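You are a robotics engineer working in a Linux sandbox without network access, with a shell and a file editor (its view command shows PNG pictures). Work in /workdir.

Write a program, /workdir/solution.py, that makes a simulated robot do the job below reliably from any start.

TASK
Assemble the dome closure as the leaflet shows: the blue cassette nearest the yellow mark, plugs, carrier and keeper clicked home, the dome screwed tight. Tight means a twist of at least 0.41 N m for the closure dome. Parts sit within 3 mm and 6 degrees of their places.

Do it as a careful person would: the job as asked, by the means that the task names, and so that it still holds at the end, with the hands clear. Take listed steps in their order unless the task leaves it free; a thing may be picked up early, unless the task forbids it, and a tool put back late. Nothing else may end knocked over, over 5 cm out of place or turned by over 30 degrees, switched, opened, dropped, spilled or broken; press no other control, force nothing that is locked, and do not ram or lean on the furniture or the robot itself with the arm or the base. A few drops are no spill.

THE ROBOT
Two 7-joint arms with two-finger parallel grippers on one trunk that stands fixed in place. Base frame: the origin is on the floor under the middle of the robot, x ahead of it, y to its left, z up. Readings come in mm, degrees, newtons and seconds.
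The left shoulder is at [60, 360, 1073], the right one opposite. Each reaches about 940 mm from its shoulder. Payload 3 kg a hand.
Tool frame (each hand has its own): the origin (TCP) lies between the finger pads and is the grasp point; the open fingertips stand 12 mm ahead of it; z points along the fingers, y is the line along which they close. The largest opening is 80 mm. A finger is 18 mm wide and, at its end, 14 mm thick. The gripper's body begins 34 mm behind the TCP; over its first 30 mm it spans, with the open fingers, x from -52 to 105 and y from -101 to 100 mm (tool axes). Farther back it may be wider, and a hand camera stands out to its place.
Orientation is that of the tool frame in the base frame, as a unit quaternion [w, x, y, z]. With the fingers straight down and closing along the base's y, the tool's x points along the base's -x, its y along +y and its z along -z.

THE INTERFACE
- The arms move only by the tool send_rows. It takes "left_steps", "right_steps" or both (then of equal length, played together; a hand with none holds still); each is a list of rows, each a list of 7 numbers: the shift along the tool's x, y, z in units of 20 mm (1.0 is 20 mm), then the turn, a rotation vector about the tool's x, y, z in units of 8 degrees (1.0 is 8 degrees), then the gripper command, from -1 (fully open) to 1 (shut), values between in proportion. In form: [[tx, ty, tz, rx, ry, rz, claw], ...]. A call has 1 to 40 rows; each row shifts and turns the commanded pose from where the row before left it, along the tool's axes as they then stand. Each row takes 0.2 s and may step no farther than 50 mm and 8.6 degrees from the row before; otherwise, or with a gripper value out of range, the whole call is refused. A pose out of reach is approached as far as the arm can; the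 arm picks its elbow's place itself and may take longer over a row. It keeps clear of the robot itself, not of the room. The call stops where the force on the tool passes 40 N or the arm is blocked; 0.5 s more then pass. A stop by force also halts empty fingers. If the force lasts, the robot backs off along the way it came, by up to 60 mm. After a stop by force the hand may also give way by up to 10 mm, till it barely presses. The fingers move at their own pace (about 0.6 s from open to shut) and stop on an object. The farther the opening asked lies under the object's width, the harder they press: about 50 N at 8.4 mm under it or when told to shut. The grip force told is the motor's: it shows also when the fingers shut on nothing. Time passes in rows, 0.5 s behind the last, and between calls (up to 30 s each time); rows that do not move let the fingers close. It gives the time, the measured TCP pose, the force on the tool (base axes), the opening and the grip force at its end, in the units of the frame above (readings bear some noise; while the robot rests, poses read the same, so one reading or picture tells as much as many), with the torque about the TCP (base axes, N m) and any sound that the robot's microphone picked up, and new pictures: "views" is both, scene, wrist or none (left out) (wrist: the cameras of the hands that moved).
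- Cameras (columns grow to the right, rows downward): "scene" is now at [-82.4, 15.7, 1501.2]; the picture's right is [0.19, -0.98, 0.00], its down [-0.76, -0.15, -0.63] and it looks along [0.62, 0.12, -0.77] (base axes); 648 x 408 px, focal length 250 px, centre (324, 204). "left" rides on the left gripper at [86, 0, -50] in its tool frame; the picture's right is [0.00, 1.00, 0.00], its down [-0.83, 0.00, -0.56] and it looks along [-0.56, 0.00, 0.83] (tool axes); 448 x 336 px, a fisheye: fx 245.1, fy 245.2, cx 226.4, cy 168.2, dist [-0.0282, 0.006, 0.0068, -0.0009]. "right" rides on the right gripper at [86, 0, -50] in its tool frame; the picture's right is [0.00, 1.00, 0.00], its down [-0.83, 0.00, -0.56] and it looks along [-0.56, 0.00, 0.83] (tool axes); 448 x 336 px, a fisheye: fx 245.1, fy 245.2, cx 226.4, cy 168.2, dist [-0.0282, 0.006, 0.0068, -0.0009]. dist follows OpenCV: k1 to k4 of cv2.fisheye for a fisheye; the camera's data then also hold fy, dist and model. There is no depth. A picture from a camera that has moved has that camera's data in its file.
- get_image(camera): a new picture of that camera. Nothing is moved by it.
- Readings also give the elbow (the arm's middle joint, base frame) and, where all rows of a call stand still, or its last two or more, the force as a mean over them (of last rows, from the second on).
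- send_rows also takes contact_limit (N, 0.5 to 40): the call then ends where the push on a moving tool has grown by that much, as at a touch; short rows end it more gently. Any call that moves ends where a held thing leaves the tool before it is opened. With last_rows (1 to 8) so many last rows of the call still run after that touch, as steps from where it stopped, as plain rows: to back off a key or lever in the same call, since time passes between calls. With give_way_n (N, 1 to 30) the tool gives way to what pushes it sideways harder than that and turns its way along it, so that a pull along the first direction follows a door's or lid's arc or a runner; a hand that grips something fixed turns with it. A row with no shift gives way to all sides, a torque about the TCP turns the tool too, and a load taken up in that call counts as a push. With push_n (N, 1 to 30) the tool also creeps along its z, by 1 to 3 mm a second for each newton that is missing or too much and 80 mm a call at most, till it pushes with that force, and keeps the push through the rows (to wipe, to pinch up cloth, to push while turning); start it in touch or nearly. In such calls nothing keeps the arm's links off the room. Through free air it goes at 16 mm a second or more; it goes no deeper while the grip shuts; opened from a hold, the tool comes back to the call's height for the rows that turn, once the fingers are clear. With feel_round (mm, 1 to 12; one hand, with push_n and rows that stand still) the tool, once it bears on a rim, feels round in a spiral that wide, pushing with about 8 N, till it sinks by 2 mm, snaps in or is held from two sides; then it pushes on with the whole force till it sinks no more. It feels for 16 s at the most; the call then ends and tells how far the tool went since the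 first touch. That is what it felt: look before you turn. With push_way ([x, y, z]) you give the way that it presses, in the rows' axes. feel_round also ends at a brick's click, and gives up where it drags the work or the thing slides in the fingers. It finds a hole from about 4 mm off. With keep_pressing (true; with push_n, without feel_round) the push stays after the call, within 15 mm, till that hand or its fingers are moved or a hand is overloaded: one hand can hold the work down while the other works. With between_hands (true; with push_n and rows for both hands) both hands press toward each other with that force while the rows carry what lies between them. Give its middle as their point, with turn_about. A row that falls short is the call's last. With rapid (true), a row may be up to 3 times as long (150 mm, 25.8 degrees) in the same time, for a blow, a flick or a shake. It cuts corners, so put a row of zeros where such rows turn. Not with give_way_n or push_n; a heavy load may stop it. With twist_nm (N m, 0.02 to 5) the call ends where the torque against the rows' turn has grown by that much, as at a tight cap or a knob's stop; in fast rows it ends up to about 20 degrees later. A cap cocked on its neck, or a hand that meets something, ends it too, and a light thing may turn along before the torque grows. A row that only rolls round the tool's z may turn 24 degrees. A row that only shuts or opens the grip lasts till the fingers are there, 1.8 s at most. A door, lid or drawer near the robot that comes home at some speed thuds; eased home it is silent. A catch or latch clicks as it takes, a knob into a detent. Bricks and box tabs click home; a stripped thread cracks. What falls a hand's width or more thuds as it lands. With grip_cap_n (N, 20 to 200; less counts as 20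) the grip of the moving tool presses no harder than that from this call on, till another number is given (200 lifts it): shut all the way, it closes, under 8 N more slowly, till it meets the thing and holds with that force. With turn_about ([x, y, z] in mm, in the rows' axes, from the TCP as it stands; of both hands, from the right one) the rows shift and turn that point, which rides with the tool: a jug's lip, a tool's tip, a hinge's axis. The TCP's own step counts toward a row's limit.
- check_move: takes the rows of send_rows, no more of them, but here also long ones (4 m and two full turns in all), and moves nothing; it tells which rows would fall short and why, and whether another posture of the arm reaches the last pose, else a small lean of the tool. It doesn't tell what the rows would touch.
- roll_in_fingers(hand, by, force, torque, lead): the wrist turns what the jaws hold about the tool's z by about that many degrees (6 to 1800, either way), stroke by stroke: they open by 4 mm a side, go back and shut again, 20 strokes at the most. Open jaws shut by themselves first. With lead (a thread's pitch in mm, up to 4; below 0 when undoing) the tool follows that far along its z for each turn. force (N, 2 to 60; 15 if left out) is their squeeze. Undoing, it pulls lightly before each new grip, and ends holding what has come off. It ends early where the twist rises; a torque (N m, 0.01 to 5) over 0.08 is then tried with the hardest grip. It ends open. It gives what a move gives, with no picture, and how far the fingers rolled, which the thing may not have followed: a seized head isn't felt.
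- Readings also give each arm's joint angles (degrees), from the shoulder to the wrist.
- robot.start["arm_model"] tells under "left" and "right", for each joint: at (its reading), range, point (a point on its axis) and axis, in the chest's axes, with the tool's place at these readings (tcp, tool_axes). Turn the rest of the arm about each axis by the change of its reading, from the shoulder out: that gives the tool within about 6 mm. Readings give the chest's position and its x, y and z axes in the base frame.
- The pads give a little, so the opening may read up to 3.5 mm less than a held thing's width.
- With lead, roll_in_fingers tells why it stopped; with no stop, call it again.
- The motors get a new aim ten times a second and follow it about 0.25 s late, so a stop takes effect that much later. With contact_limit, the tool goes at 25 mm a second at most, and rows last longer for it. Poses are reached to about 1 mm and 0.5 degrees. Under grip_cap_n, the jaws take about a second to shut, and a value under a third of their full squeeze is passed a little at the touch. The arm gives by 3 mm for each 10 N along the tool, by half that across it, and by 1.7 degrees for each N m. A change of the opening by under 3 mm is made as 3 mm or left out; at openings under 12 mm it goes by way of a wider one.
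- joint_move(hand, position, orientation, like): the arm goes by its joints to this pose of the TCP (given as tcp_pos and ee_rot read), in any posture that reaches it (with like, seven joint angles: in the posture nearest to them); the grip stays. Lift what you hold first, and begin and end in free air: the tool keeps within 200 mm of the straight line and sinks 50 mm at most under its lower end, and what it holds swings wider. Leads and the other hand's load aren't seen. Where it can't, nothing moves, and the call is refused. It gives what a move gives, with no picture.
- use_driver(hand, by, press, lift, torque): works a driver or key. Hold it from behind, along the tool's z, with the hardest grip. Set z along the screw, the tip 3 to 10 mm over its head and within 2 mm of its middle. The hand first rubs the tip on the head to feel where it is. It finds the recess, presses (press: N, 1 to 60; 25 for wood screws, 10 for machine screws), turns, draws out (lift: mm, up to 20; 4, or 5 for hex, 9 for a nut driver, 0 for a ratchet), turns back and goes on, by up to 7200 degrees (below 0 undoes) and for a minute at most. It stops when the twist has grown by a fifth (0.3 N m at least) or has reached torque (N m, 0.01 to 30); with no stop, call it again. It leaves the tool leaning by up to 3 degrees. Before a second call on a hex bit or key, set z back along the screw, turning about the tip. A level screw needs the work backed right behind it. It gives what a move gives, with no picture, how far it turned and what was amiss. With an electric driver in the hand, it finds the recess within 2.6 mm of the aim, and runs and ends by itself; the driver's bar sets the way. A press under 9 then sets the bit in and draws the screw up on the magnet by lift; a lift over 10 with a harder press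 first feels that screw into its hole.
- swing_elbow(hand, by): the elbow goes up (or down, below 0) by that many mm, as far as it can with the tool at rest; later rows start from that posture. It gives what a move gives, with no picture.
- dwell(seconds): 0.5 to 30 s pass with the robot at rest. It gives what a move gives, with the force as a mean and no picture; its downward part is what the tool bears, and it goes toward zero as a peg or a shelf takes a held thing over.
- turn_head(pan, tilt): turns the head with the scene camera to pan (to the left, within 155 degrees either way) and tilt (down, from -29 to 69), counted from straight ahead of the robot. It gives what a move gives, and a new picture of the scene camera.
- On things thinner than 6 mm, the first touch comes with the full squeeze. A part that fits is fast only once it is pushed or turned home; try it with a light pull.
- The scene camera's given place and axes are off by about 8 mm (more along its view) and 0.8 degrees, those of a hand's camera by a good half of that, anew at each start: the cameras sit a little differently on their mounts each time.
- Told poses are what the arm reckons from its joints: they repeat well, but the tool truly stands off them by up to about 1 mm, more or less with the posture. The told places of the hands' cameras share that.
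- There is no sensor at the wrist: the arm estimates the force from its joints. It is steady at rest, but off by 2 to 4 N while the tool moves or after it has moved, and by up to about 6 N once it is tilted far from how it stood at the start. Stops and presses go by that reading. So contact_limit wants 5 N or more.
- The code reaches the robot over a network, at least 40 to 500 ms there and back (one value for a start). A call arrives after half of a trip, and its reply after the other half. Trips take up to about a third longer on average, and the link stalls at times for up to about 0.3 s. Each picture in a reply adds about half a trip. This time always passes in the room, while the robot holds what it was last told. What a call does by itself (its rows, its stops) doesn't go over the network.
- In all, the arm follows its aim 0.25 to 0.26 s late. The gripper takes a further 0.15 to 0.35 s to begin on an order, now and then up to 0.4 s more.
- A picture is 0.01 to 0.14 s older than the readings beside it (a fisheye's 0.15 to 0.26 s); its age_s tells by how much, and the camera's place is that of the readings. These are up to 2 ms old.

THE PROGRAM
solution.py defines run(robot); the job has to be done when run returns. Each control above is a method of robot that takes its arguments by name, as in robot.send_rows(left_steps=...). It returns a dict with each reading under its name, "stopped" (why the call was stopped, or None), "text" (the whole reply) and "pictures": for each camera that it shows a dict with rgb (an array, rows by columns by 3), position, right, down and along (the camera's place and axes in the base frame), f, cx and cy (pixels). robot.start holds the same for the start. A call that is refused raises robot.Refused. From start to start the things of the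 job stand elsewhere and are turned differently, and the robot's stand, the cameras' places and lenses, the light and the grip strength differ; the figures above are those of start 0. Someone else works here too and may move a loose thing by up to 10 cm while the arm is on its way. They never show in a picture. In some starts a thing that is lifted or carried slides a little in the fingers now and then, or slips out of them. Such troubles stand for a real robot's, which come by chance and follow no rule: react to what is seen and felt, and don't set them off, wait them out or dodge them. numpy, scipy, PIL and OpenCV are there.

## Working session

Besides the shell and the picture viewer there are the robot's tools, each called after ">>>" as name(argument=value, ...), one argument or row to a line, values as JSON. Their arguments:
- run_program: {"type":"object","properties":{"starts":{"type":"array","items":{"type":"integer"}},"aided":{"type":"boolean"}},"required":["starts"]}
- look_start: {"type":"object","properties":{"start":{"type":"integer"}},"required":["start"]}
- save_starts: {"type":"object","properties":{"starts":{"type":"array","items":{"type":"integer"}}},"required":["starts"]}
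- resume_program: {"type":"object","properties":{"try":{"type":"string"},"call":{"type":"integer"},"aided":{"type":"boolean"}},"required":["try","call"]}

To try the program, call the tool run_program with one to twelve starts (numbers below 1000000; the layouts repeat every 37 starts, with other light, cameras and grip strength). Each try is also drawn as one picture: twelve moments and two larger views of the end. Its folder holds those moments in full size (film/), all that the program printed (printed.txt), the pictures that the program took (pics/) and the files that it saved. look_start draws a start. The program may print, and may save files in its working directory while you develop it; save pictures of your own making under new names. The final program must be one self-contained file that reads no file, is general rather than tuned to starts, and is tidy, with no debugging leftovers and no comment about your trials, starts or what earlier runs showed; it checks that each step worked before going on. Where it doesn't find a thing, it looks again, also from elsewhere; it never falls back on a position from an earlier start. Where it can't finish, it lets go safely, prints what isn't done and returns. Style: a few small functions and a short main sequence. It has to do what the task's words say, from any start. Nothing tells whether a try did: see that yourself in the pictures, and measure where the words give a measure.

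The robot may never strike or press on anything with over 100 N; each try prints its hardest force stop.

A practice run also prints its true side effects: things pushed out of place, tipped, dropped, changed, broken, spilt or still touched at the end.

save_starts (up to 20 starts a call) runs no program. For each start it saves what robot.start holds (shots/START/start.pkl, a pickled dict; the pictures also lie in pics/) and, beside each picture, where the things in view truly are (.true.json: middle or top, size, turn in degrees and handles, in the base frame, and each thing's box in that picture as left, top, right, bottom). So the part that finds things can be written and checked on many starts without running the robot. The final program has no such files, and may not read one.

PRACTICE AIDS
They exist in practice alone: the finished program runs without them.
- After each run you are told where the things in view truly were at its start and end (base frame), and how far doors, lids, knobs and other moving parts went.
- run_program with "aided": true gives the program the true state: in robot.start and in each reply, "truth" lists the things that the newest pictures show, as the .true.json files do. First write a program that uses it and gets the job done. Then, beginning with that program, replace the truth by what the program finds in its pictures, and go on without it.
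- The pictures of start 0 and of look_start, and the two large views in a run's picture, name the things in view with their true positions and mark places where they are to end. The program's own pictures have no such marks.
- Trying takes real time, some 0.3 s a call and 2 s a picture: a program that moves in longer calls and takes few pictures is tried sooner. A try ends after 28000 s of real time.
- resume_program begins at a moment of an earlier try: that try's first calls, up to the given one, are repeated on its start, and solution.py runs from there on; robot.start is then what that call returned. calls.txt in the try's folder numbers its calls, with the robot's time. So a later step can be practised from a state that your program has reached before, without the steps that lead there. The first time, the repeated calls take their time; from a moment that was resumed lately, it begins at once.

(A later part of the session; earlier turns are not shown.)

```bash
cd /workdir/dev; ls -la; cat build.sh; wc -l p*.py
```

```text
total 208
drwxr-xr-x 2 agent agent  4096 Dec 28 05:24 .
drwxr-xr-x 7 agent agent  4096 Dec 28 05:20 ..
-rwxr-xr-x 1 agent agent   169 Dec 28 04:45 build.sh
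-rw-r--r-- 1 agent agent   381 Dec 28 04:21 e1.py
-rw-r--r-- 1 agent agent  1758 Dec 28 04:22 e2.py
-rw-r--r-- 1 agent agent  1280 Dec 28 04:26 e3.py
-rw-r--r-- 1 agent agent  2006 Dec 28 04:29 e4.py
-rw-r--r-- 1 agent agent  1110 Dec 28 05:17 fake.py
-rw-r--r-- 1 agent agent  2212 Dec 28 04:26 kin0.py
-rw-r--r-- 1 agent agent  2758 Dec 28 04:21 lib0.py
-rw-r--r-- 1 agent agent   934 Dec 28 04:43 load.py
-rw-r--r-- 1 agent agent  3815 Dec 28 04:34 m1.pkl
-rw-r--r-- 1 agent agent  1573 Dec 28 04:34 m1.py
-rw-r--r-- 1 agent agent  1660 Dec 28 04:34 m2.py
-rw-r--r-- 1 agent agent 12227 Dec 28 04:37 m3.pkl
-rw-r--r-- 1 agent agent  4746 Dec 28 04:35 m3.py
-rw-r--r-- 1 agent agent   285 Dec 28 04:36 m4.py
-rw-r--r-- 1 agent agent  5482 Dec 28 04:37 m5.py
-rw-r--r-- 1 agent agent  6735 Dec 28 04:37 meas.py
-rw-r--r-- 1 agent agent   285 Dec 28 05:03 mkres.py
-rw-r--r-- 1 agent agent   281 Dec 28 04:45 p00_head.py
-rw-r--r-- 1 agent agent  6213 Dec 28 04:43 p10_geom.py
-rw-r--r-- 1 agent agent  2678 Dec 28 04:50 p20_parts.py
-rw-r--r-- 1 agent agent  5993 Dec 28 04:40 p30_vision.py
-rw-r--r-- 1 agent agent  9735 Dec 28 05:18 p40_arm.py
-rw-r--r-- 1 agent agent  6993 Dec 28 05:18 p50_plan.py
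-rw-r--r-- 1 agent agent   894 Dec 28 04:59 sh2.py
-rw-r--r-- 1 agent agent   634 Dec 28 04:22 sheet.py
-rw-r--r-- 1 agent agent   848 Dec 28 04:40 t1.py
-rw-r--r-- 1 agent agent   334 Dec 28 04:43 t2.py
-rw-r--r-- 1 agent agent  1441 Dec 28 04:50 t3.py
-rw-r--r-- 1 agent agent  1030 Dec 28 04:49 t4.py
-rw-r--r-- 1 agent agent  1168 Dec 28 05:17 t5.py
-rw-r--r-- 1 agent agent   747 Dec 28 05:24 t6.py
-rw-r--r-- 1 agent agent  1492 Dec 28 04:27 vis0.py
-rw-r--r-- 1 agent agent   353 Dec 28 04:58 x1.py
-rw-r--r-- 1 agent agent   848 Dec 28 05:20 x2.py
-rw-r--r-- 1 agent agent  4998 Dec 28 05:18 x_lib.py
-rw-r--r-- 1 agent agent   997 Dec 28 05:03 x_log.py
-rw-r--r-- 1 agent agent  3552 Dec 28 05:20 x_res.py
-rw-r--r-- 1 agent agent  1278 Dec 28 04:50 x_truth.py
#!/bin/bash
# build.sh [extra files]  -> solution.py
cd /workdir/dev; cat p[0-9]*.py "$@" > ../solution.py; python -m py_compile ../solution.py && rm -rf ../__pycache__
   10 p00_head.py
  149 p10_geom.py
   46 p20_parts.py
  119 p30_vision.py
  193 p40_arm.py
  134 p50_plan.py
  651 total
```

```bash
cd /workdir/dev; cat p00_head.py p10_geom.py p20_parts.py
```

```text
"""Assembles the dome closure: ring, plugs, carrier, cassettes, keeper, dome."""
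from collections import namedtuple
from functools import cached_property, lru_cache, reduce
from itertools import product

import cv2
import numpy as np
from scipy.spatial.transform import Rotation


# ---------------------------------------------------------------- geometry
# Lengths are in mm, angles in degrees; a pose is a 4 x 4 matrix.

TABLE = 740.0
UP = np.array([0.0, 0.0, 1.0])
inv = np.linalg.inv


def unit(v):
    v = np.asarray(v, float)
    return v / np.maximum(np.linalg.norm(v, axis=-1, keepdims=True), 1e-9)


def shift(x=0.0, y=0.0, z=0.0):
    pose = np.eye(4)
    pose[:3, 3] = x, y, z
    return pose


def turn(x=0.0, y=0.0, z=0.0):
    pose = np.eye(4)
    pose[:3, :3] = cv2.Rodrigues(np.radians([float(x), float(y), float(z)]))[0]
    return pose


def nudge(six):
    return shift(*six[:3]) @ turn(*six[3:6])


def turn_between(a, b):
    """Rotation vector that takes pose a to pose b, in a's axes."""
    return Rotation.from_matrix(a[:3, :3].T @ b[:3, :3]).as_rotvec(degrees=True)


def apply(pose, points):
    return np.asarray(points, float) @ pose[:3, :3].T + pose[:3, 3]


def lifted(pose, height):
    return shift(z=height) @ pose


def lean(pose):
    """How far a tool's fingers are from pointing straight down."""
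    return np.degrees(np.arccos(np.clip(-pose[..., 2, 2], -1, 1)))


def box(x0, x1, y0, y1, z0, z1, solid=True, seen=True):
    low, high = np.array([x0, y0, z0], float), np.array([x1, y1, z1], float)
    return Block(False, (low + high) / 2, np.abs(high - low) / 2, solid, seen)


def cyl(r, z0, z1, x=0.0, y=0.0, solid=True, seen=True):
    return Block(True, np.array([x, y, (z0 + z1) / 2]), np.array([r, r, (z1 - z0) / 2]), solid, seen)


Block = namedtuple("Block", "round mid half solid seen")


class Shape:
    """Boxes and upright cylinders, added or cut away in turn; 'seen' ones give edges to match."""

    def __init__(self, *blocks):
        self.blocks = blocks
        low = np.min([b.mid - b.half for b in blocks], axis=0)
        high = np.max([b.mid + b.half for b in blocks], axis=0)
        self.mid, self.half = (low + high) / 2, (high - low) / 2
        self.step = float(np.clip(self.half.max() / 18, 1.0, 2.5))

    def distance(self, points):
        result = np.full(points.shape[:-1], 1e6)
        for b in self.blocks:
            d = np.abs(points - b.mid)
            if b.round:
                parts = [np.hypot(d[..., 0], d[..., 1]) - b.half[0], d[..., 2] - b.half[2]]
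            else:
                parts = [d[..., i] - b.half[i] for i in range(3)]
            d = np.sqrt(sum(np.maximum(p, 0) ** 2 for p in parts)) + np.minimum(reduce(np.maximum, parts), 0)
            result = np.minimum(result, d) if b.solid else np.maximum(result, -d)
        return result

    def _spread(self, length):
        n = max(int(length / self.step), 1)
        return (np.arange(n) + 0.5) / n * 2 - 1

    @cached_property
    def creases(self):
        """Points on the sharp outer edges, and the edges' directions there."""
        points, ways = [], []
        for b in (b for b in self.blocks if b.seen):
            if b.round:
                for end, a in product((-1, 1), np.pi * self._spread(2 * np.pi * b.half[0])):
                    points.append(b.mid + b.half * [np.cos(a), np.sin(a), end])
                    ways.append([-np.sin(a), np.cos(a), 0])
                continue
            for axis, s, t in product(range(3), (-1, 1), (-1, 1)):
                for u in self._spread(2 * b.half[axis]):
                    points.append(b.mid + b.half * np.roll([u, s, t], axis))
                    ways.append(np.eye(3)[axis])
        points, ways = np.array(points), np.array(ways)
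        a = unit(np.cross(ways, UP) + np.abs(ways[:, 2:]) * [1, 0, 0])
        b = np.cross(ways, a)
        filled = sum(self.distance(points + 0.2 * (s * a + t * b)) < 0 for s, t in product((-1, 1), repeat=2))
        return points[filled == 1], ways[filled == 1]

    @cached_property
    def skin(self):
        """Points on the solid blocks' edges and flanks, for finding collisions."""
        points = []
        for b in (b for b in self.blocks if b.solid):
            if b.round:
                angles, heights = np.arange(24) * np.pi / 12, np.linspace(-1, 1, 2 + int(b.half[2] / 10))
                points += [b.mid + b.half * [np.cos(a), np.sin(a), h] for a, h in product(angles, heights)]
            else:
                points += [b.mid + b.half * np.roll([u, s, t], axis) for axis, s, t in product(range(3), (-1, 1), (-1, 1))
                           for u in np.linspace(-1, 1, 3 + int(b.half[axis] / 5))]
        return np.array(points)

    def gap(self, pose, other, other_pose, enough=40.0):
        """The distance to another shape (below 0 where they overlap), counted up to 'enough'."""
        result, relative = enough, inv(other_pose) @ pose
        for a, b, a_in_b in ((self, other, relative), (other, self, inv(relative))):
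            points = apply(a_in_b, a.skin)
            near = (np.abs(points - b.mid) < b.half + result).all(1)
            result = b.distance(points[near]).min(initial=result)
        return result

    def outline(self, eye):
        """The creases, and the cylinders' flanks as seen from the eye."""
        points, ways = map(list, self.creases)
        for b in (b for b in self.blocks if b.round and b.solid and b.seen):
            d = eye[:2] - b.mid[:2]
            if np.hypot(*d) > 1.05 * b.half[0]:
                for side, u in product((-1, 1), self._spread(2 * b.half[2])):
                    a = np.arctan2(d[1], d[0]) + side * np.arccos(b.half[0] / np.hypot(*d))
                    points.append(b.mid + b.half * [np.cos(a), np.sin(a), u])
                    ways.append(UP)
        return np.array(points), np.array(ways)

    def crossed(self, starts, ways, reach):
        """Whether each ray passes through the shape within its reach."""
        ways = np.where(np.abs(ways) < 1e-9, 1e-9, ways)
        a, b = (self.mid - self.half - starts) / ways, (self.mid + self.half - starts) / ways
        enter = np.maximum(np.minimum(a, b).max(1), 0)
        leave = np.minimum(np.maximum(a, b).min(1), reach)
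        hit = enter < leave
        depth = enter[hit, None] + (leave - enter)[hit, None] * np.linspace(0.02, 1, 40) ** 1.6
        hit[hit] = (self.distance(starts[hit, None] + depth[..., None] * ways[hit, None]) < -0.12).any(1)
        return hit


# ---------------------------------------------------------------- the parts
# Each part's frame has its origin under its middle and stands as the part is assembled.
# The base's lugs lie along its x; its yellow mark is on the -y side.

BASE = Shape(
    cyl(45, 0, 16, seen=False), cyl(53, 16, 23.6, seen=False), cyl(42, 23.6, 42, seen=False),
    box(-57, 57, -11, 11, 4, 23.6, seen=False), box(-93, 93, -11, 11, 4, 23.6),
    cyl(3.9, 4, 23.6, x=82.1, solid=False), cyl(3.9, 4, 23.6, x=-82.1, solid=False),
    cyl(40, 42, 44.3), box(-32.2, 32.2, -18.2, 18.2, 44.3, 52), box(-30.5, 30.5, -16.5, 16.5, 44.3, 52, solid=False),
    *(cyl(r, 44.3, 51.2, y=y, solid=r > 8) for y in (-29, 29) for r in (9.2, 7.2)))
RING = Shape(cyl(49, 0, 8), cyl(42.9, 0, 8, solid=False))
PLUG = Shape(cyl(5.9, 0, 7.8), cyl(7.9, 7.8, 21.1))
CARRIER = Shape(box(-29, 29, -15, 15, 0, 67.6), box(-21.1, 21.1, -15, 15, 9.5, 67.6, solid=False))
CASSETTE = Shape(box(-24.4, 24.4, -3, 3, 0, 79.5))
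KEEPER = Shape(box(-27.9, 27.9, -15.4, 15.4, 0, 13.4))
DOME = Shape(cyl(47, 0, 116), cyl(43.7, 0, 112, solid=False), cyl(47, 116, 118, seen=False),
             cyl(41, 118, 125, seen=False), cyl(31, 125, 130, seen=False), cyl(21.9, 130, 144))
STAND = Shape(box(-36, 36, -64, 64, 0, 8), *(box(-28.2, 28.2, y - 6.5, y + 6.5, 8, 26) for y in (-42, 0, 42)))
LEAFLET = Shape(box(-210, 210, 0, 2, 0, 303), box(-210, 210, 2, 80, 40, 290, seen=False))

# The edges of one finger that its hand's camera sees, from the face of its pad.
FINGER_EDGES = np.array([
    [8.59, 1.01, 9.23, 8.69, 8.01, 9.28], [8.79, 9.48, -4.5, 8.55, 9.47, 8.49],
    [-8.93, 1.0, -5.83, -9.05, 6.99, -5.91], [7.0, 8.13, -6.32, -7.0, 8.12, -6.31],
    [8.84, 9.2, -8.18, 9.8, 15.78, -19.65], [8.74, 14.31, 8.0, 8.73, 14.47, -3.99],
    [9.22, 16.03, -7.35, 9.74, 24.23, -20.49], [-9.46, 9.18, -8.14, -10.39, 14.56, -17.22]]).reshape(-1, 2, 3)
CAMERA_MOUNT = shift(86, 0, -50.6) @ turn(y=-34.2) @ turn(z=90)


class Fingers(Shape):
    """A hand's fingers and body, in its tool frame."""

    def __init__(self, opening):
        self.pad = opening / 2
        steps = ((0, 15.5, -7, 12.2), (7, 22, -16, -7), (11, 27, -36, -16))
        super().__init__(box(-22, 22, -103, 103, -110, -33),
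                         *(box(-10, 10, s * (self.pad + a - 0.5), s * (self.pad + b), z0, z1)
                           for s in (-1, 1) for a, b, z0, z1 in steps))

    def outline(self, eye):
        ends = FINGER_EDGES + [0, self.pad, 0]
        a, b = np.concatenate([ends, ends * [1, -1, 1]]).transpose(1, 0, 2)
        t = np.linspace(0, 1, 10)[:, None, None]
        return (a + t * (b - a)).reshape(-1, 3), np.tile(unit(b - a), (10, 1))
```

```bash
cd /workdir/dev; cat p30_vision.py p40_arm.py
```

```text
# ---------------------------------------------------------------- measuring poses in pictures

Fit = namedtuple("Fit", "pose quality count")


class View:
    """A picture with its camera's pose, and the things (shape, pose) that may hide others in it."""

    def __init__(self, picture, pose, blockers=()):
        self.lens, self.pose, self.blockers = picture, pose, list(blockers)
        self.eye = pose[:3, 3]
        self.rgb = cv2.GaussianBlur(picture["rgb"].astype(np.float32), (0, 0), 0.7)

    def project(self, points):
        lens, c = self.lens, (points - self.eye) @ self.pose[:3, :3]
        if "dist" in lens:
            r = np.hypot(c[..., 0], c[..., 1])
            angle = np.arctan2(r, c[..., 2])
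            scale = angle * np.polyval([*lens["dist"][::-1], 1], np.minimum(angle, 1.5) ** 2) / np.maximum(r, 1e-9)
        else:
            scale = 1 / np.maximum(c[..., 2], 1e-3)
        return c[..., :2] * scale[..., None] * [lens["f"], lens.get("fy", lens["f"])] + [lens["cx"], lens["cy"]]

    def shows(self, pixels):
        size = np.array(self.rgb.shape[1::-1])
        inside = (np.abs(pixels - size / 2) < size / 2 - 4).all(-1)
        return inside & (np.linalg.norm(pixels - size / 2, axis=-1) < 240) if "dist" in self.lens else inside

    def colours(self, pixels):
        p = np.clip(pixels, -1e4, 1e4).astype(np.float32)
        return cv2.remap(self.rgb, p[..., 0], p[..., 1], cv2.INTER_CUBIC, borderMode=cv2.BORDER_REPLICATE)

    def hidden(self, points, blockers):
        ways, reach = unit(self.eye - points), np.linalg.norm(self.eye - points, axis=1)
        result = np.zeros(len(points), bool)
        for shape, pose in blockers:
            result |= shape.crossed(apply(inv(pose), points), ways @ pose[:3, :3], reach)
        return result

    def edges(self, shape, pose):
        """The shape's visible edge points (in its frame), their pixels and the edges' normals there."""
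        points, ways = shape.outline(apply(inv(pose), self.eye))
        pixels = self.project(apply(pose, points))
        along = self.project(apply(pose, points + 0.1 * ways)) - pixels
        keep = self.shows(pixels)
        if not isinstance(shape, Fingers):
            keep[keep] = ~self.hidden(apply(pose, points[keep]), [(shape, pose), *self.blockers])
        return points[keep], pixels[keep], unit(along[keep])[:, ::-1] * [-1, 1]

    def contrast(self, pixels, normals, span):
        """Colour change per pixel along each normal, at half-pixel offsets within the span."""
        offsets = np.arange(-2 * span - 1, 2 * span + 2) / 2
        line = pixels[:, None] + offsets[:, None] * normals[:, None]
        side = normals[:, None, ::-1] * [1, -1]
        profile = sum(self.colours(line + k * side) for k in (-1, 0, 1)) / 3
        return offsets[1:-1], np.linalg.norm(profile[:, 2:] - profile[:, :-2], axis=2)


def nearest_edges(offsets, contrast, reach):
    """For each profile, the offset of the likeliest edge and a weight for its strength."""
    before, at, after = contrast[:, :-2], contrast[:, 1:-1], contrast[:, 2:]
    score = at / (at + 15) * ((at > before) & (at >= after)) * np.exp(-0.5 * (offsets[1:-1] / reach) ** 2)
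    pick = np.arange(len(score)), score.argmax(1)
    a, b, c = before[pick], at[pick], after[pick]
    fine = np.clip(0.25 * (a - c) / np.minimum(a - 2 * b + c, -1e-6), -0.25, 0.25)
    return offsets[1:-1][pick[1]] + fine, b ** 2 / (b ** 2 + 10 ** 2) * (score[pick] > 0)


def linearise(sights, place, x, span):
    """Contrast profiles across the model's edges, and how each edge moves with the six freedoms."""
    profiles, slopes = [], []
    for view, shape in sights:
        points, pixels, normals = view.edges(shape, place(x))
        if len(points):
            offsets, contrast = view.contrast(pixels, normals, span)
            moved = [view.project(apply(place(x + 0.01 * d), points)) for d in np.eye(6)]
            profiles.append(contrast)
            slopes.append(((np.array(moved) - pixels) * normals).sum(-1).T / 0.01)
    return (offsets, np.vstack(profiles), np.vstack(slopes)) if profiles else None


def best_guess(offsets, contrast, slopes, slack):
    """Of many random displacements, the one that lays the most model edges on picture edges."""
    peaks = cv2.dilate(contrast, np.ones((1, 5))) <= contrast
    score = cv2.GaussianBlur((peaks * contrast / (contrast + 15)).astype(np.float32), (11, 1), 2.2) * 5.5
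    rng, best = np.random.default_rng(0), np.zeros(6)
    for spread in (1.0, 0.25):
        tries = best + rng.normal(size=(2500, 6)) * slack * spread * np.linspace(0, 1.3, 2500)[:, None] ** 0.5
        column = np.clip(np.rint((tries @ slopes.T - offsets[0]) * 2).astype(int), 0, len(offsets) - 1)
        total = score[np.arange(len(score)), column].mean(1) - 0.004 * ((tries / slack) ** 2).sum(1)
        best = tries[total.argmax()]
    return best


def refine(sights, pose, frame, slack, search=16):
    """Fits a pose to the edges in the sights (view, shape); slack is its doubt along and about frame's axes."""
    slack, rest, x = np.array(slack, float), inv(frame) @ pose, np.zeros(6)

    def place(x):
        return frame @ nudge(x) @ rest

    model = linearise(sights, place, x, search) if search else None
    if model:
        x = best_guess(*model, slack)
    for reach in (2.0, 1.3, 0.9, 0.9):
        model = linearise(sights, place, x, 5)
        if not model:
            return Fit(pose, 0.0, 0)
        found, strength = nearest_edges(*model[:2], reach)
        slopes, step = model[2], np.zeros(6)
        for _ in range(5):
            weight = strength / (1 + ((slopes @ step - found) / (0.6 * reach)) ** 2) ** 2 / reach ** 2
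            normal = slopes.T @ (slopes * weight[:, None]) + np.diag(slack ** -2)
            step = np.linalg.solve(normal, slopes.T @ (weight * found) - x / slack ** 2)
        x = x + step
    agree = np.abs(slopes @ step - found) < 0.8
    return Fit(place(x), float(np.mean(strength * agree)), len(found))


# ---------------------------------------------------------------- the arms

DOWN = turn(y=180)
HAND = Shape(box(-21, 21, -103, 103, -112, -34), box(-52, -21, -18, 18, -86, -46), cyl(48, -290, -112),
             box(21, 106, -22, 22, -90, -47), box(106, 119, -22, 22, -90, -62))


class Trouble(Exception):
    """A step did not go as it should."""


class Chain:
    """An arm's kinematics, for many postures at once."""

    def __init__(self, model, chest):
        self.rest = np.radians(model["at"])
        self.low, self.high = np.radians(model["range"]).T
        self.points, self.axes = np.add(model["point"], chest), unit(model["axis"])
        self.tool = shift(*np.add(model["tcp"], chest))
        self.tool[:3, :3] = Rotation.from_matrix(np.transpose(model["tool_axes"])).as_matrix()

    def forward(self, angles):
        """Tool poses, and a point on and the direction of each joint's axis."""
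        pose, points, axes = np.tile(np.eye(4), (len(angles), 1, 1)), [], []
        for point, axis, angle in zip(self.points, self.axes, (angles - self.rest).T[..., None, None]):
            points.append(pose[:, :3, :3] @ point + pose[:, :3, 3])
            axes.append(pose[:, :3, :3] @ axis)
            k = np.cross(np.eye(3), axis)
            pose[:, :3, :3] = pose[:, :3, :3] @ (np.eye(3) + np.sin(angle) * k + (1 - np.cos(angle)) * k @ k)
            pose[:, :3, 3] = points[-1] - pose[:, :3, :3] @ point
        return pose @ self.tool, np.stack(points, 1), np.stack(axes, 1)

    def strain(self, angles):
        """A cost that grows near the joints' limits and as the elbow swings out, and its slope."""
        half = (self.high - self.low) / 2
        u, swing = (angles - self.low) / half - 1, angles * [0, 0, 1, 0, 0, 0, 0]
        return (2 * u ** 8 + 0.1 * u ** 2 + 0.3 * swing ** 2).sum(1), (16 * u ** 7 + 0.2 * u) / half + 0.6 * swing

    def solve(self, goals, angles):
        """Joint angles for the goals, found from the given ones, and their strain (inf if out of reach)."""
        for ease in [0.12] * 30 + [0] * 6:
            pose, points, axes = self.forward(angles)
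            twist = Rotation.from_matrix(goals[:, :3, :3] @ pose[:, :3, :3].transpose(0, 2, 1)).as_rotvec()
            error = np.hstack([(goals - pose)[:, :3, 3] / 300, twist])
            moves = np.concatenate([np.cross(axes, pose[:, None, :3, 3] - points) / 300, axes], 2)
            step = -ease * self.strain(angles)[1].clip(-1, 1)
            rest = error - (step[:, None] @ moves)[:, 0]
            step += (moves @ np.linalg.solve(moves.transpose(0, 2, 1) @ moves + 0.002 * np.eye(6), rest[..., None]))[..., 0]
            step /= np.maximum(1, np.abs(step).max(1, keepdims=True) / 0.5)
            angles = np.clip(angles + step, self.low + 0.12, self.high - 0.12)
        return angles, np.where(np.linalg.norm(error, axis=1) < 0.003, self.strain(angles)[0], np.inf)

    def postures(self, goals):
        """The least strained joint angles for each goal, and that strain."""
        seeds = self.rest * [1, 1, 0, 1, 0, 1, 0] + np.radians([[0] * 6 + [roll] for roll in (-150, -45, 60)])
        angles, strain = self.solve(np.repeat(goals, 3, axis=0), np.tile(seeds, (len(goals), 1)))
        best = np.arange(len(goals)) * 3 + strain.reshape(-1, 3).argmin(1)
        return angles[best], strain[best]


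@lru_cache(maxsize=None)
def fingers(opening):
    return Fingers(opening)


def clearance(things, tool, opening, joints=None, load=None):
    """The least distance of a hand, its forearm (given the joints' points) and its load from the things."""
    bodies = [(HAND, tool), (fingers(round(opening)), tool)] + ([(load.shape, tool @ load.in_hand)] if load else [])
    least = min(apply(tool, HAND.skin)[:, 2].min() - TABLE, 40)
    for thing in (t for t in things if t.pose is not None and t is not load):
        for shape, pose in bodies:
            least = shape.gap(pose, thing.shape, thing.pose, least) if least > 0 else least
        if joints is not None:
            forearm = np.linspace(joints[3], joints[4], 6)
            least = min(least, thing.shape.distance(apply(inv(thing.pose), forearm)).min() - 95, joints[4, 2] - TABLE - 85)
    return least


class Arm:
    """One arm: its readings, its camera and its moves among the things."""

    def __init__(self, robot, side, things):
        self.robot, self.side, self.things, self.reply = robot, side, things, robot.start
        self.chain = Chain(robot.start["arm_model"][side], robot.start["chest position"])
        self.mount, self.opening, self.load = CAMERA_MOUNT, 80.0, None

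    def read(self, name):
        return np.array(self.reply[f"{self.side}_{name}"], float)

    @property
    def pose(self):
        pose = shift(*self.read("tcp_pos"))
        pose[:3, :3] = Rotation.from_quat(np.roll(self.read("ee_rot"), -1)).as_matrix()
        return pose

    @property
    def width(self):
        return float(self.read("width"))

    @property
    def angles(self):
        return np.radians(self.read("joint angles"))

    def send(self, steps, **options):
        """Plays steps (mm and degrees, in the tool's axes); returns why they were stopped, if so."""
        claw = float(np.clip(1 - self.opening / 40, -1, 1))
        rows = [[*map(float, np.divide(step, [20, 20, 20, 8, 8, 8])), claw] for step in steps]
        self.reply = self.robot.send_rows(**{f"{self.side}_steps": rows}, **options)
        return self.reply["stopped"]

    def grip(self, opening, **options):
        self.opening = min(opening, 80.0)
        self.send([np.zeros(6)], **options)
        return self.width

    def glide(self, *goals, pace=25.0, **options):
        """Moves the tool in straight lines through the goals, by 'pace' mm a row; returns why it stopped, if so."""
        steps = []
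        for start, goal in zip((self.pose, *goals), goals):
            way, twist = (inv(start) @ goal)[:3, 3], turn_between(start, goal)
            n = int(max(np.linalg.norm(way) / pace, np.linalg.norm(twist) / 8.4)) + 1
            steps += [np.r_[apply(turn(*-twist * i / n), way), twist] / n for i in range(n)]
        for first in range(0, len(steps), 40):
            if self.send(steps[first:first + 40], **options):
                break
        return self.reply["stopped"]

    def move(self, *goals, **options):
        if self.glide(*goals, **options):
            raise Trouble(self.reply["stopped"])

    def look(self):
        self.send([np.zeros(6)], views="wrist")
        tool = self.pose
        hiding = [(t.shape, t.pose) for t in self.things if t.pose is not None and t is not self.load]
        hiding += [(self.load.shape, tool @ self.load.in_hand)] if self.load else []
        return View(self.reply["pictures"][self.side], tool @ self.mount,
                    [(fingers(round(self.width)), tool), *hiding])

    def headroom(self, tool, joints):
        """How far a pose on the way must be raised to pass everything."""
        for rise in range(0, 330, 15):
            pose = lifted(tool, rise)
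            lowest = apply(pose @ self.load.in_hand, self.load.shape.skin)[:, 2].min() if self.load else np.inf
            if min(lowest, pose[2, 3] - 25) > TABLE + 12 and \
                    clearance(self.things, pose, self.width, joints + rise * UP, self.load) > 18:
                return rise
        raise Trouble("no free way")

    def travel(self, goal, angles=None):
        """Goes straight over the table to the goal, turning as its joints would, no higher than need be."""
        angles = self.chain.postures(goal[None])[0][0] if angles is None else angles
        start = self.pose
        n = 2 + int(max(np.linalg.norm((goal - start)[:3, 3]) / 30, np.abs(angles - self.angles).max() / 0.11))
        path, joints, _ = self.chain.forward(np.linspace(self.angles, angles, n))
        straighten = np.linspace(start[:3, 3], goal[:3, 3], n) - path[:, :3, 3]
        path[:, :3, 3] += straighten
        path[0], path[-1] = start, goal
        floor = path[:, 2, 3] + [self.headroom(*at) for at in zip(path, joints + straighten[:, None])]
        floor = np.maximum(floor, np.maximum(np.r_[floor[1:], 0], np.r_[0, floor[:-1]]))
        path[:, 2, 3] = np.minimum(np.maximum.accumulate(floor), np.maximum.accumulate(floor[::-1])[::-1])
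        self.move(path[0], *path, path[-1], pace=35)
        if np.linalg.norm(self.pose[:3] - path[-1][:3], axis=0).clip(max=9) @ [30, 30, 30, 1] > 5:
            self.swing(path[-1], angles)
        self.move(goal, pace=15)

    def swing(self, goal, angles):
        """Goes by the joints, where the rows have left the arm in a posture that falls short."""
        quaternion = np.roll(Rotation.from_matrix(goal[:3, :3]).as_quat(), 1)
        try:
            self.reply = self.robot.joint_move(hand=self.side, position=goal[:3, 3].tolist(),
                                               orientation=quaternion.tolist(), like=np.degrees(angles).tolist())
        except self.robot.Refused as refusal:
            raise Trouble(str(refusal))
        if self.reply["stopped"]:
            raise Trouble(self.reply["stopped"])

    def park(self):
        home = shift(320, 420 if self.side == "left" else -420, 1130) @ DOWN
        if np.linalg.norm((self.pose - home)[:3, 3]) > 20:
            self.travel(home)

    def calibrate(self):
        """Finds how the camera sits on the hand from the edges of its own fingers."""
        sights = []
        for opening in (20, 50, 80):
            self.grip(opening)
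            sights.append((View(self.look().lens, CAMERA_MOUNT), Fingers(self.width)))
        fit = refine(sights, np.eye(4), CAMERA_MOUNT, [4, 4, 4, 0.4, 0.4, 0.4], 30)
        self.mount = inv(fit.pose) @ CAMERA_MOUNT
        return fit.quality
```

```bash
cd /workdir/dev; cat p50_plan.py x_lib.py
```

```text
# ---------------------------------------------------------------- ways to hold and move a part

Grip = namedtuple("Grip", "pose width opening cost")     # the pose is the tool's, in the part's frame
Kind = namedtuple("Kind", "shape rests spins grips entry", defaults=((0,), (), 0))
Way = namedtuple("Way", "cost arm grip tool angles")
Move = namedtuple("Move", "cost pick goal")


def grips(frame, width, opening, pitches, cost=0.0):
    """Grips that close along the frame's y, pitched about it; below 0 the camera is on the lower side."""
    return [Grip(frame @ turn(y=pitch) @ DOWN, width, opening, cost + abs(pitch) / 500) for pitch in pitches]


UPRIGHT, ACROSS, ENDWISE = np.eye(4), turn(z=90), turn(x=-90)
ROUND, TWO_WAY = range(0, 360, 15), (0, 180)
KINDS = {
    "base": Kind(BASE, [UPRIGHT]),
    "stand": Kind(STAND, [UPRIGHT]),
    "leaflet": Kind(LEAFLET, [turn(x=-29.5)]),
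    "ring": Kind(RING, [UPRIGHT], ROUND, grips(shift(0, 46, 13.7), 6, 26, [0]) +
                 grips(shift(0, 46, 16), 6, 26, [25], 0.5), 0),
    "plug": Kind(PLUG, [shift(z=7.9) @ turn(y=90)], ROUND, grips(shift(z=19.5), 15.8, 32, [-45, 0]) +
                 grips(shift(z=14.5), 15.8, 32, [-65, -90, 90, 115, 135], 0.2) +
                 grips(shift(z=10.5) @ ENDWISE, 21.3, 38, [0], 0.3), 8),
    "carrier": Kind(CARRIER, [shift(z=15) @ turn(x=90)], TWO_WAY, grips(shift(z=57) @ ACROSS, 58, 76, [-45, 0]) +
                    grips(shift(z=30) @ ACROSS, 58, 76, [-65, -90, 90, 115, 135]) +
                    [g for side in TWO_WAY for g in grips(shift(0, 6, 4.8) @ ENDWISE @ turn(z=side), 9.5, 26, [0, 30], 0.3)], 8),
    "cassette": Kind(CASSETTE, [shift(z=3) @ turn(x=90)], TWO_WAY,
                     [g for y in (-6, 6) for g in grips(shift(0, y, 76) @ ACROSS, 49, 64, [0])], 58),
    "keeper": Kind(KEEPER, [UPRIGHT], TWO_WAY, grips(shift(z=13.7), 31, 48, [0, 20, 40]) +
                   grips(shift(z=13.7) @ ACROSS, 56, 74, [0, 20, 40], 0.1), 12),
    "dome": Kind(DOME, [UPRIGHT, shift(z=47) @ turn(y=90)], ROUND, grips(shift(z=143.7), 44, 62, [0]) +
                 grips(shift(z=146.5), 44, 62, [-25, -45, -65]) + grips(shift(-8, 0, 141), 44, 62, [-90], 0.3) +
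                 grips(shift(0, 45.3, 0), 4, 24, [135], 0.5), 125),
}


class Thing:
    def __init__(self, name, kind):
        self.name, self.kind, self.shape = name, KINDS[kind], KINDS[kind].shape
        self.pose = self.in_hand = None


def off_table(tool, opening):
    """The tool pose, raised as far as its fingertips need."""
    corners = list(product((-9, 9), (-opening / 2 - 14, opening / 2 + 14), [12.2]))
    return lifted(tool, max(TABLE + 1.5 - apply(tool, corners)[:, 2].min(), 0))


def best_way(arm, thing, grip, tools, opening, rise):
    """Of these tool poses, the one that the arm can come to and leave most easily; None if none."""
    tools = np.array([off_table(t, opening) for t in tools if lean(t) < (92 if t[2, 3] > TABLE + 120 else 68) and abs(t[2, 1]) < 0.15])
    if not len(tools):
        return None
    angles, strain = arm.chain.postures(tools)
    if np.isfinite(strain).any():
        near = np.concatenate([tools @ shift(z=-50), lifted(tools, rise)])
        strain = np.maximum(strain, arm.chain.solve(near, np.tile(angles, (2, 1)))[1].reshape(2, -1).max(0))
    others, best = [t for t in arm.things if t is not thing], None
    for k in np.argsort(strain)[:np.isfinite(strain).sum()]:
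        if best and best.cost < strain[k] + 0.1:
            break
        tool, joints = tools[k], arm.chain.forward(angles[k:k + 1])[1][0]
        room = min(clearance(others, tool, opening, joints), clearance(others, tool, grip.width - 1) + 0.5)
        for pose in (tool @ shift(z=-25), tool @ shift(z=-50), lifted(tool, 40)):
            room = min(room, clearance(others, pose, opening)) if room > 0 else room
        cost = strain[k] + 2 / (1 + max(room, 0))
        if room > 0 and (not best or cost < best.cost):
            best = Way(cost, arm, grip, tool, angles[k])
    return best


def pickups(arms, thing, pose):
    """The ways to take hold of the thing where it has this pose."""
    found = (best_way(arm, thing, g, [pose @ turn(z=s) @ g.pose for s in thing.kind.spins], g.opening, 40)
             for arm in arms for g in thing.kind.grips)
    return sorted(filter(None, found), key=lambda way: way.cost + way.grip.cost)


def placing(arm, thing, grip, in_hand, goal):
    """The best way to set the thing at the goal, in any of its like turns."""
    tools = [goal @ turn(z=s) @ inv(in_hand) for s in thing.kind.spins]
    return best_way(arm, thing, grip, tools, grip.width + 8, thing.kind.entry + 20 if goal[2, 3] > TABLE + 5 else 30)


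def cheapest_move(picks, thing, pose, goal):
    best = None
    for pick in picks:
        cost = pick.cost + pick.grip.cost
        if best and best.cost < cost + 0.1:
            break
        place = placing(pick.arm, thing, pick.grip, inv(pick.tool) @ pose, goal)
        if place and (not best or cost + place.cost < best.cost):
            best = Move(cost + place.cost, pick, goal)
    return best


def stages(things, thing, spots):
    """Poses in which to put the thing down for a new grip: roomy and near ones first."""
    others = [t for t in things if t is not thing and t.pose is not None]
    points = np.c_[spots, np.full(len(spots), TABLE + 12)]
    room = np.min([t.shape.distance(apply(inv(t.pose), points)) for t in others], axis=0)
    merit = np.minimum(room - thing.shape.half.max(), 60) - 0.2 * np.linalg.norm(spots - [520, 0], axis=1)
    for _ in range(5):
        x, y = spots[merit.argmax()]
        merit[np.linalg.norm(spots - [x, y], axis=1) < 70] = -np.inf
        for rest, yaw in product(thing.kind.rests, (0, 45, -45, 90, -90, 180)):
            centred = shift(*-apply(rest, thing.shape.mid)[:2]) @ rest
            top = np.degrees(np.arctan2(rest[1, 2], rest[0, 2]))
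            pose = shift(x, y, TABLE) @ turn(z=180 - top + yaw) @ centred
            if all(thing.shape.gap(pose, t.shape, t.pose, 12) >= 12 for t in others):
                yield pose


def plan(arms, thing, seat, spots):
    """The next move for the thing: to its seat, or else to where it can be taken better."""
    picks = pickups(arms, thing, thing.pose)
    if not picks:
        raise Trouble(f"no way to take the {thing.name}")
    best = cheapest_move(picks, thing, thing.pose, seat)
    makeshift = None
    for tried, stage in enumerate(stages(arms[0].things, thing, spots)):
        if best and best.cost < 3 + tried / 3:
            break
        first = cheapest_move(picks, thing, thing.pose, stage)
        second = first and cheapest_move(pickups(arms, thing, stage), thing, stage, seat)
        makeshift = makeshift or first
        if second and (not best or first.cost + second.cost + 0.5 < best.cost):
            best = first._replace(cost=first.cost + second.cost + 0.5)
    if not (best or makeshift):
        raise Trouble(f"no way to move the {thing.name}")
    return best or makeshift

def measure(view,thing,pose,slack,search=16):
    v=View(view.lens,view.pose,[b for b in view.blockers if b[0] is not thing.shape or np.linalg.norm((b[1]-pose)[:3,3])>3])
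    frame=shift(*apply(pose,thing.shape.mid))
    return refine([(v,thing.shape)],pose,frame,slack,search)
FLAT=[3,3,.3,.2,.2,3]
def hull_spots(T):
    P=np.array([apply(t.pose,t.shape.mid)[:2] for n,t in T.items() if n!='leaflet'],np.float32)
    H=cv2.convexHull(P)
    return np.array([(x,y) for x in range(250,950,20) for y in range(-600,600,20) if cv2.pointPolygonTest(H,(x,y),True)>=0],float)
def retruth(a,thing):
    c=[truth_pose(t)[1] for t in a.reply.get('truth') or [] if truth_pose(t)[0]==thing.name.rstrip('01')]
    if not c or 'plug' in thing.name: return False
    p=min(c,key=lambda p:np.linalg.norm((p-thing.pose)[:3,3]))
    if np.linalg.norm((p-thing.pose)[:3,3])>4: print('  MOVED',thing.name); thing.pose=p; return True
def pick(arms,thing,seat,cap=200,lift=45):
  for k in range(5):
    m=plan(arms,thing,seat,SPOTS); w=m.pick
    a=w.arm; print('PLAN',thing.name,a.side,[i for i,g in enumerate(thing.kind.grips) if g is w.grip],round(m.cost,1),'direct' if m.goal is seat else show(m.goal))
    for o in arms:
        if o is not a: o.park()
    a.travel(w.tool@shift(z=-50),w.angles); a.grip(w.grip.opening)
    v=a.look()
    if retruth(a,thing): continue
    f=measure(v,thing,thing.pose,FLAT); print('  seen',thing.name,show(inv(thing.pose)@f.pose),round(f.quality,2),f.count)
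    tool=off_table(f.pose@inv(thing.pose)@w.tool,w.grip.opening); thing.pose=f.pose
    a.glide(tool@shift(z=-22)); a.glide(tool,pace=5,contact_limit=12); say(a,'at grasp'); print('   err',show(inv(tool)@a.pose))
    v=a.look()
    if retruth(a,thing): a.glide(a.pose@shift(z=-50)); continue
    f=measure(v,thing,thing.pose,FLAT); print('  seen',thing.name,show(inv(thing.pose)@f.pose),round(f.quality,2),f.count)
    a.grip(0,grip_cap_n=cap); say(a,'shut')
    a.load=thing; thing.in_hand=inv(a.pose)@thing.pose
    a.glide(lifted(a.pose,lift),pace=10); say(a,'lifted')
    v=a.look()
    if a.width<2: a.load=None; retruth(a,thing); a.grip(30); continue
    in_hand(a,thing,v,[2,2,2,3,3,3]); tell(a,thing.name[:4])
    B=placing(a,thing,w.grip,thing.in_hand,m.goal)
    if m.goal is seat: return a,B
    a.travel(lifted(B.tool,25),B.angles); a.glide(lifted(B.tool,-2),pace=3,contact_limit=6); say(a,'staged')
    thing.pose=a.pose@thing.in_hand; a.grip(w.grip.opening); a.load=None; a.glide(a.pose@shift(z=-50)); a.look(); tell(a,thing.name[:4]); print(show(thing.pose))
def in_hand(a,thing,v,slack=[1,1,1,2,2,2]):
    f=measure(v,thing,a.pose@thing.in_hand,slack); print('  in hand',show(inv(a.pose@thing.in_hand)@f.pose),round(f.quality,2),f.count)
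    thing.in_hand=inv(a.pose)@f.pose
def setup(robot,cal=True):
    np.set_printoptions(precision=2,suppress=True,linewidth=200)
    robot=Spy(robot)
    if 'arm_model' not in robot.start: robot.start=dict(robot.start,arm_model=MODEL)
    T=things_from(TRUTH or robot.start['truth']); things=list(T.values())
    arms=[Arm(robot,s,things) for s in('left','right')]
    global SPOTS; SPOTS=hull_spots(T)
    return robot,T,arms
TRUTH=None
def rebase(v,base):
    f=measure(v,base,base.pose,FLAT); print('  base',show(inv(base.pose)@f.pose),round(f.quality,2),f.count)
    d=f.pose@inv(base.pose); base.pose=f.pose; return d

def do_ring(arms,T):
        base=T['base']; ring=T['ring']
        a,B=pick(arms,ring,base.pose@shift(z=52),20)
        seat=B.tool@ring.in_hand
        a.travel(lifted(B.tool,15),B.angles)
        v=a.look(); seat=rebase(v,base)@seat
        a.glide(seat@inv(ring.in_hand),pace=3,contact_limit=6); say(a,'low'); print('   err',show(inv(seat)@a.pose@ring.in_hand))
        a.look()
        a.grip(14); say(a,'open'); a.load=None; ring.pose=base.pose@shift(z=24)
        a.glide(lifted(a.pose,50)); a.look(); tell(a,'ring','base')
def do_insert(arms,T,name,rel,cap=200,force=(10,15,20,25,30),lift=45):
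        base=T['base']; th=T[name]; rise=th.kind.entry
        a,B=pick(arms,th,base.pose@rel,cap,lift)
        seat=B.tool@th.in_hand
        a.travel(lifted(B.tool,rise+15),B.angles)
        v=a.look(); seat=rebase(v,base)@seat; in_hand(a,th,v)
        a.glide(lifted(seat,rise+3)@inv(th.in_hand),pace=3,contact_limit=6); say(a,'low'); print('   err',show(inv(seat)@a.pose@th.in_hand))
        v=a.look(); seat=rebase(v,base)@seat; in_hand(a,th,v)
        a.glide(lifted(seat,-6)@inv(th.in_hand),pace=2,contact_limit=6); say(a,'in'); print('   err',show(inv(seat)@a.pose@th.in_hand))
        v=a.look(); tell(a,name[:4])
        for f in force:
            if a.reply.get('heard'): break
            a.send([np.zeros(6)]*6,push_n=f,push_way=(-a.pose[2,:3]).tolist()); say(a,f'push{f}'); print('   err',show(inv(seat)@a.pose@th.in_hand))
        v=a.look(); tell(a,name[:4])
        in_hand(a,th,v)
        a.grip(a.width+12); say(a,'open'); a.load=None; th.pose=seat
        a.glide(a.pose@shift(z=-50)); a.look(); tell(a,name[:4],'base')
```

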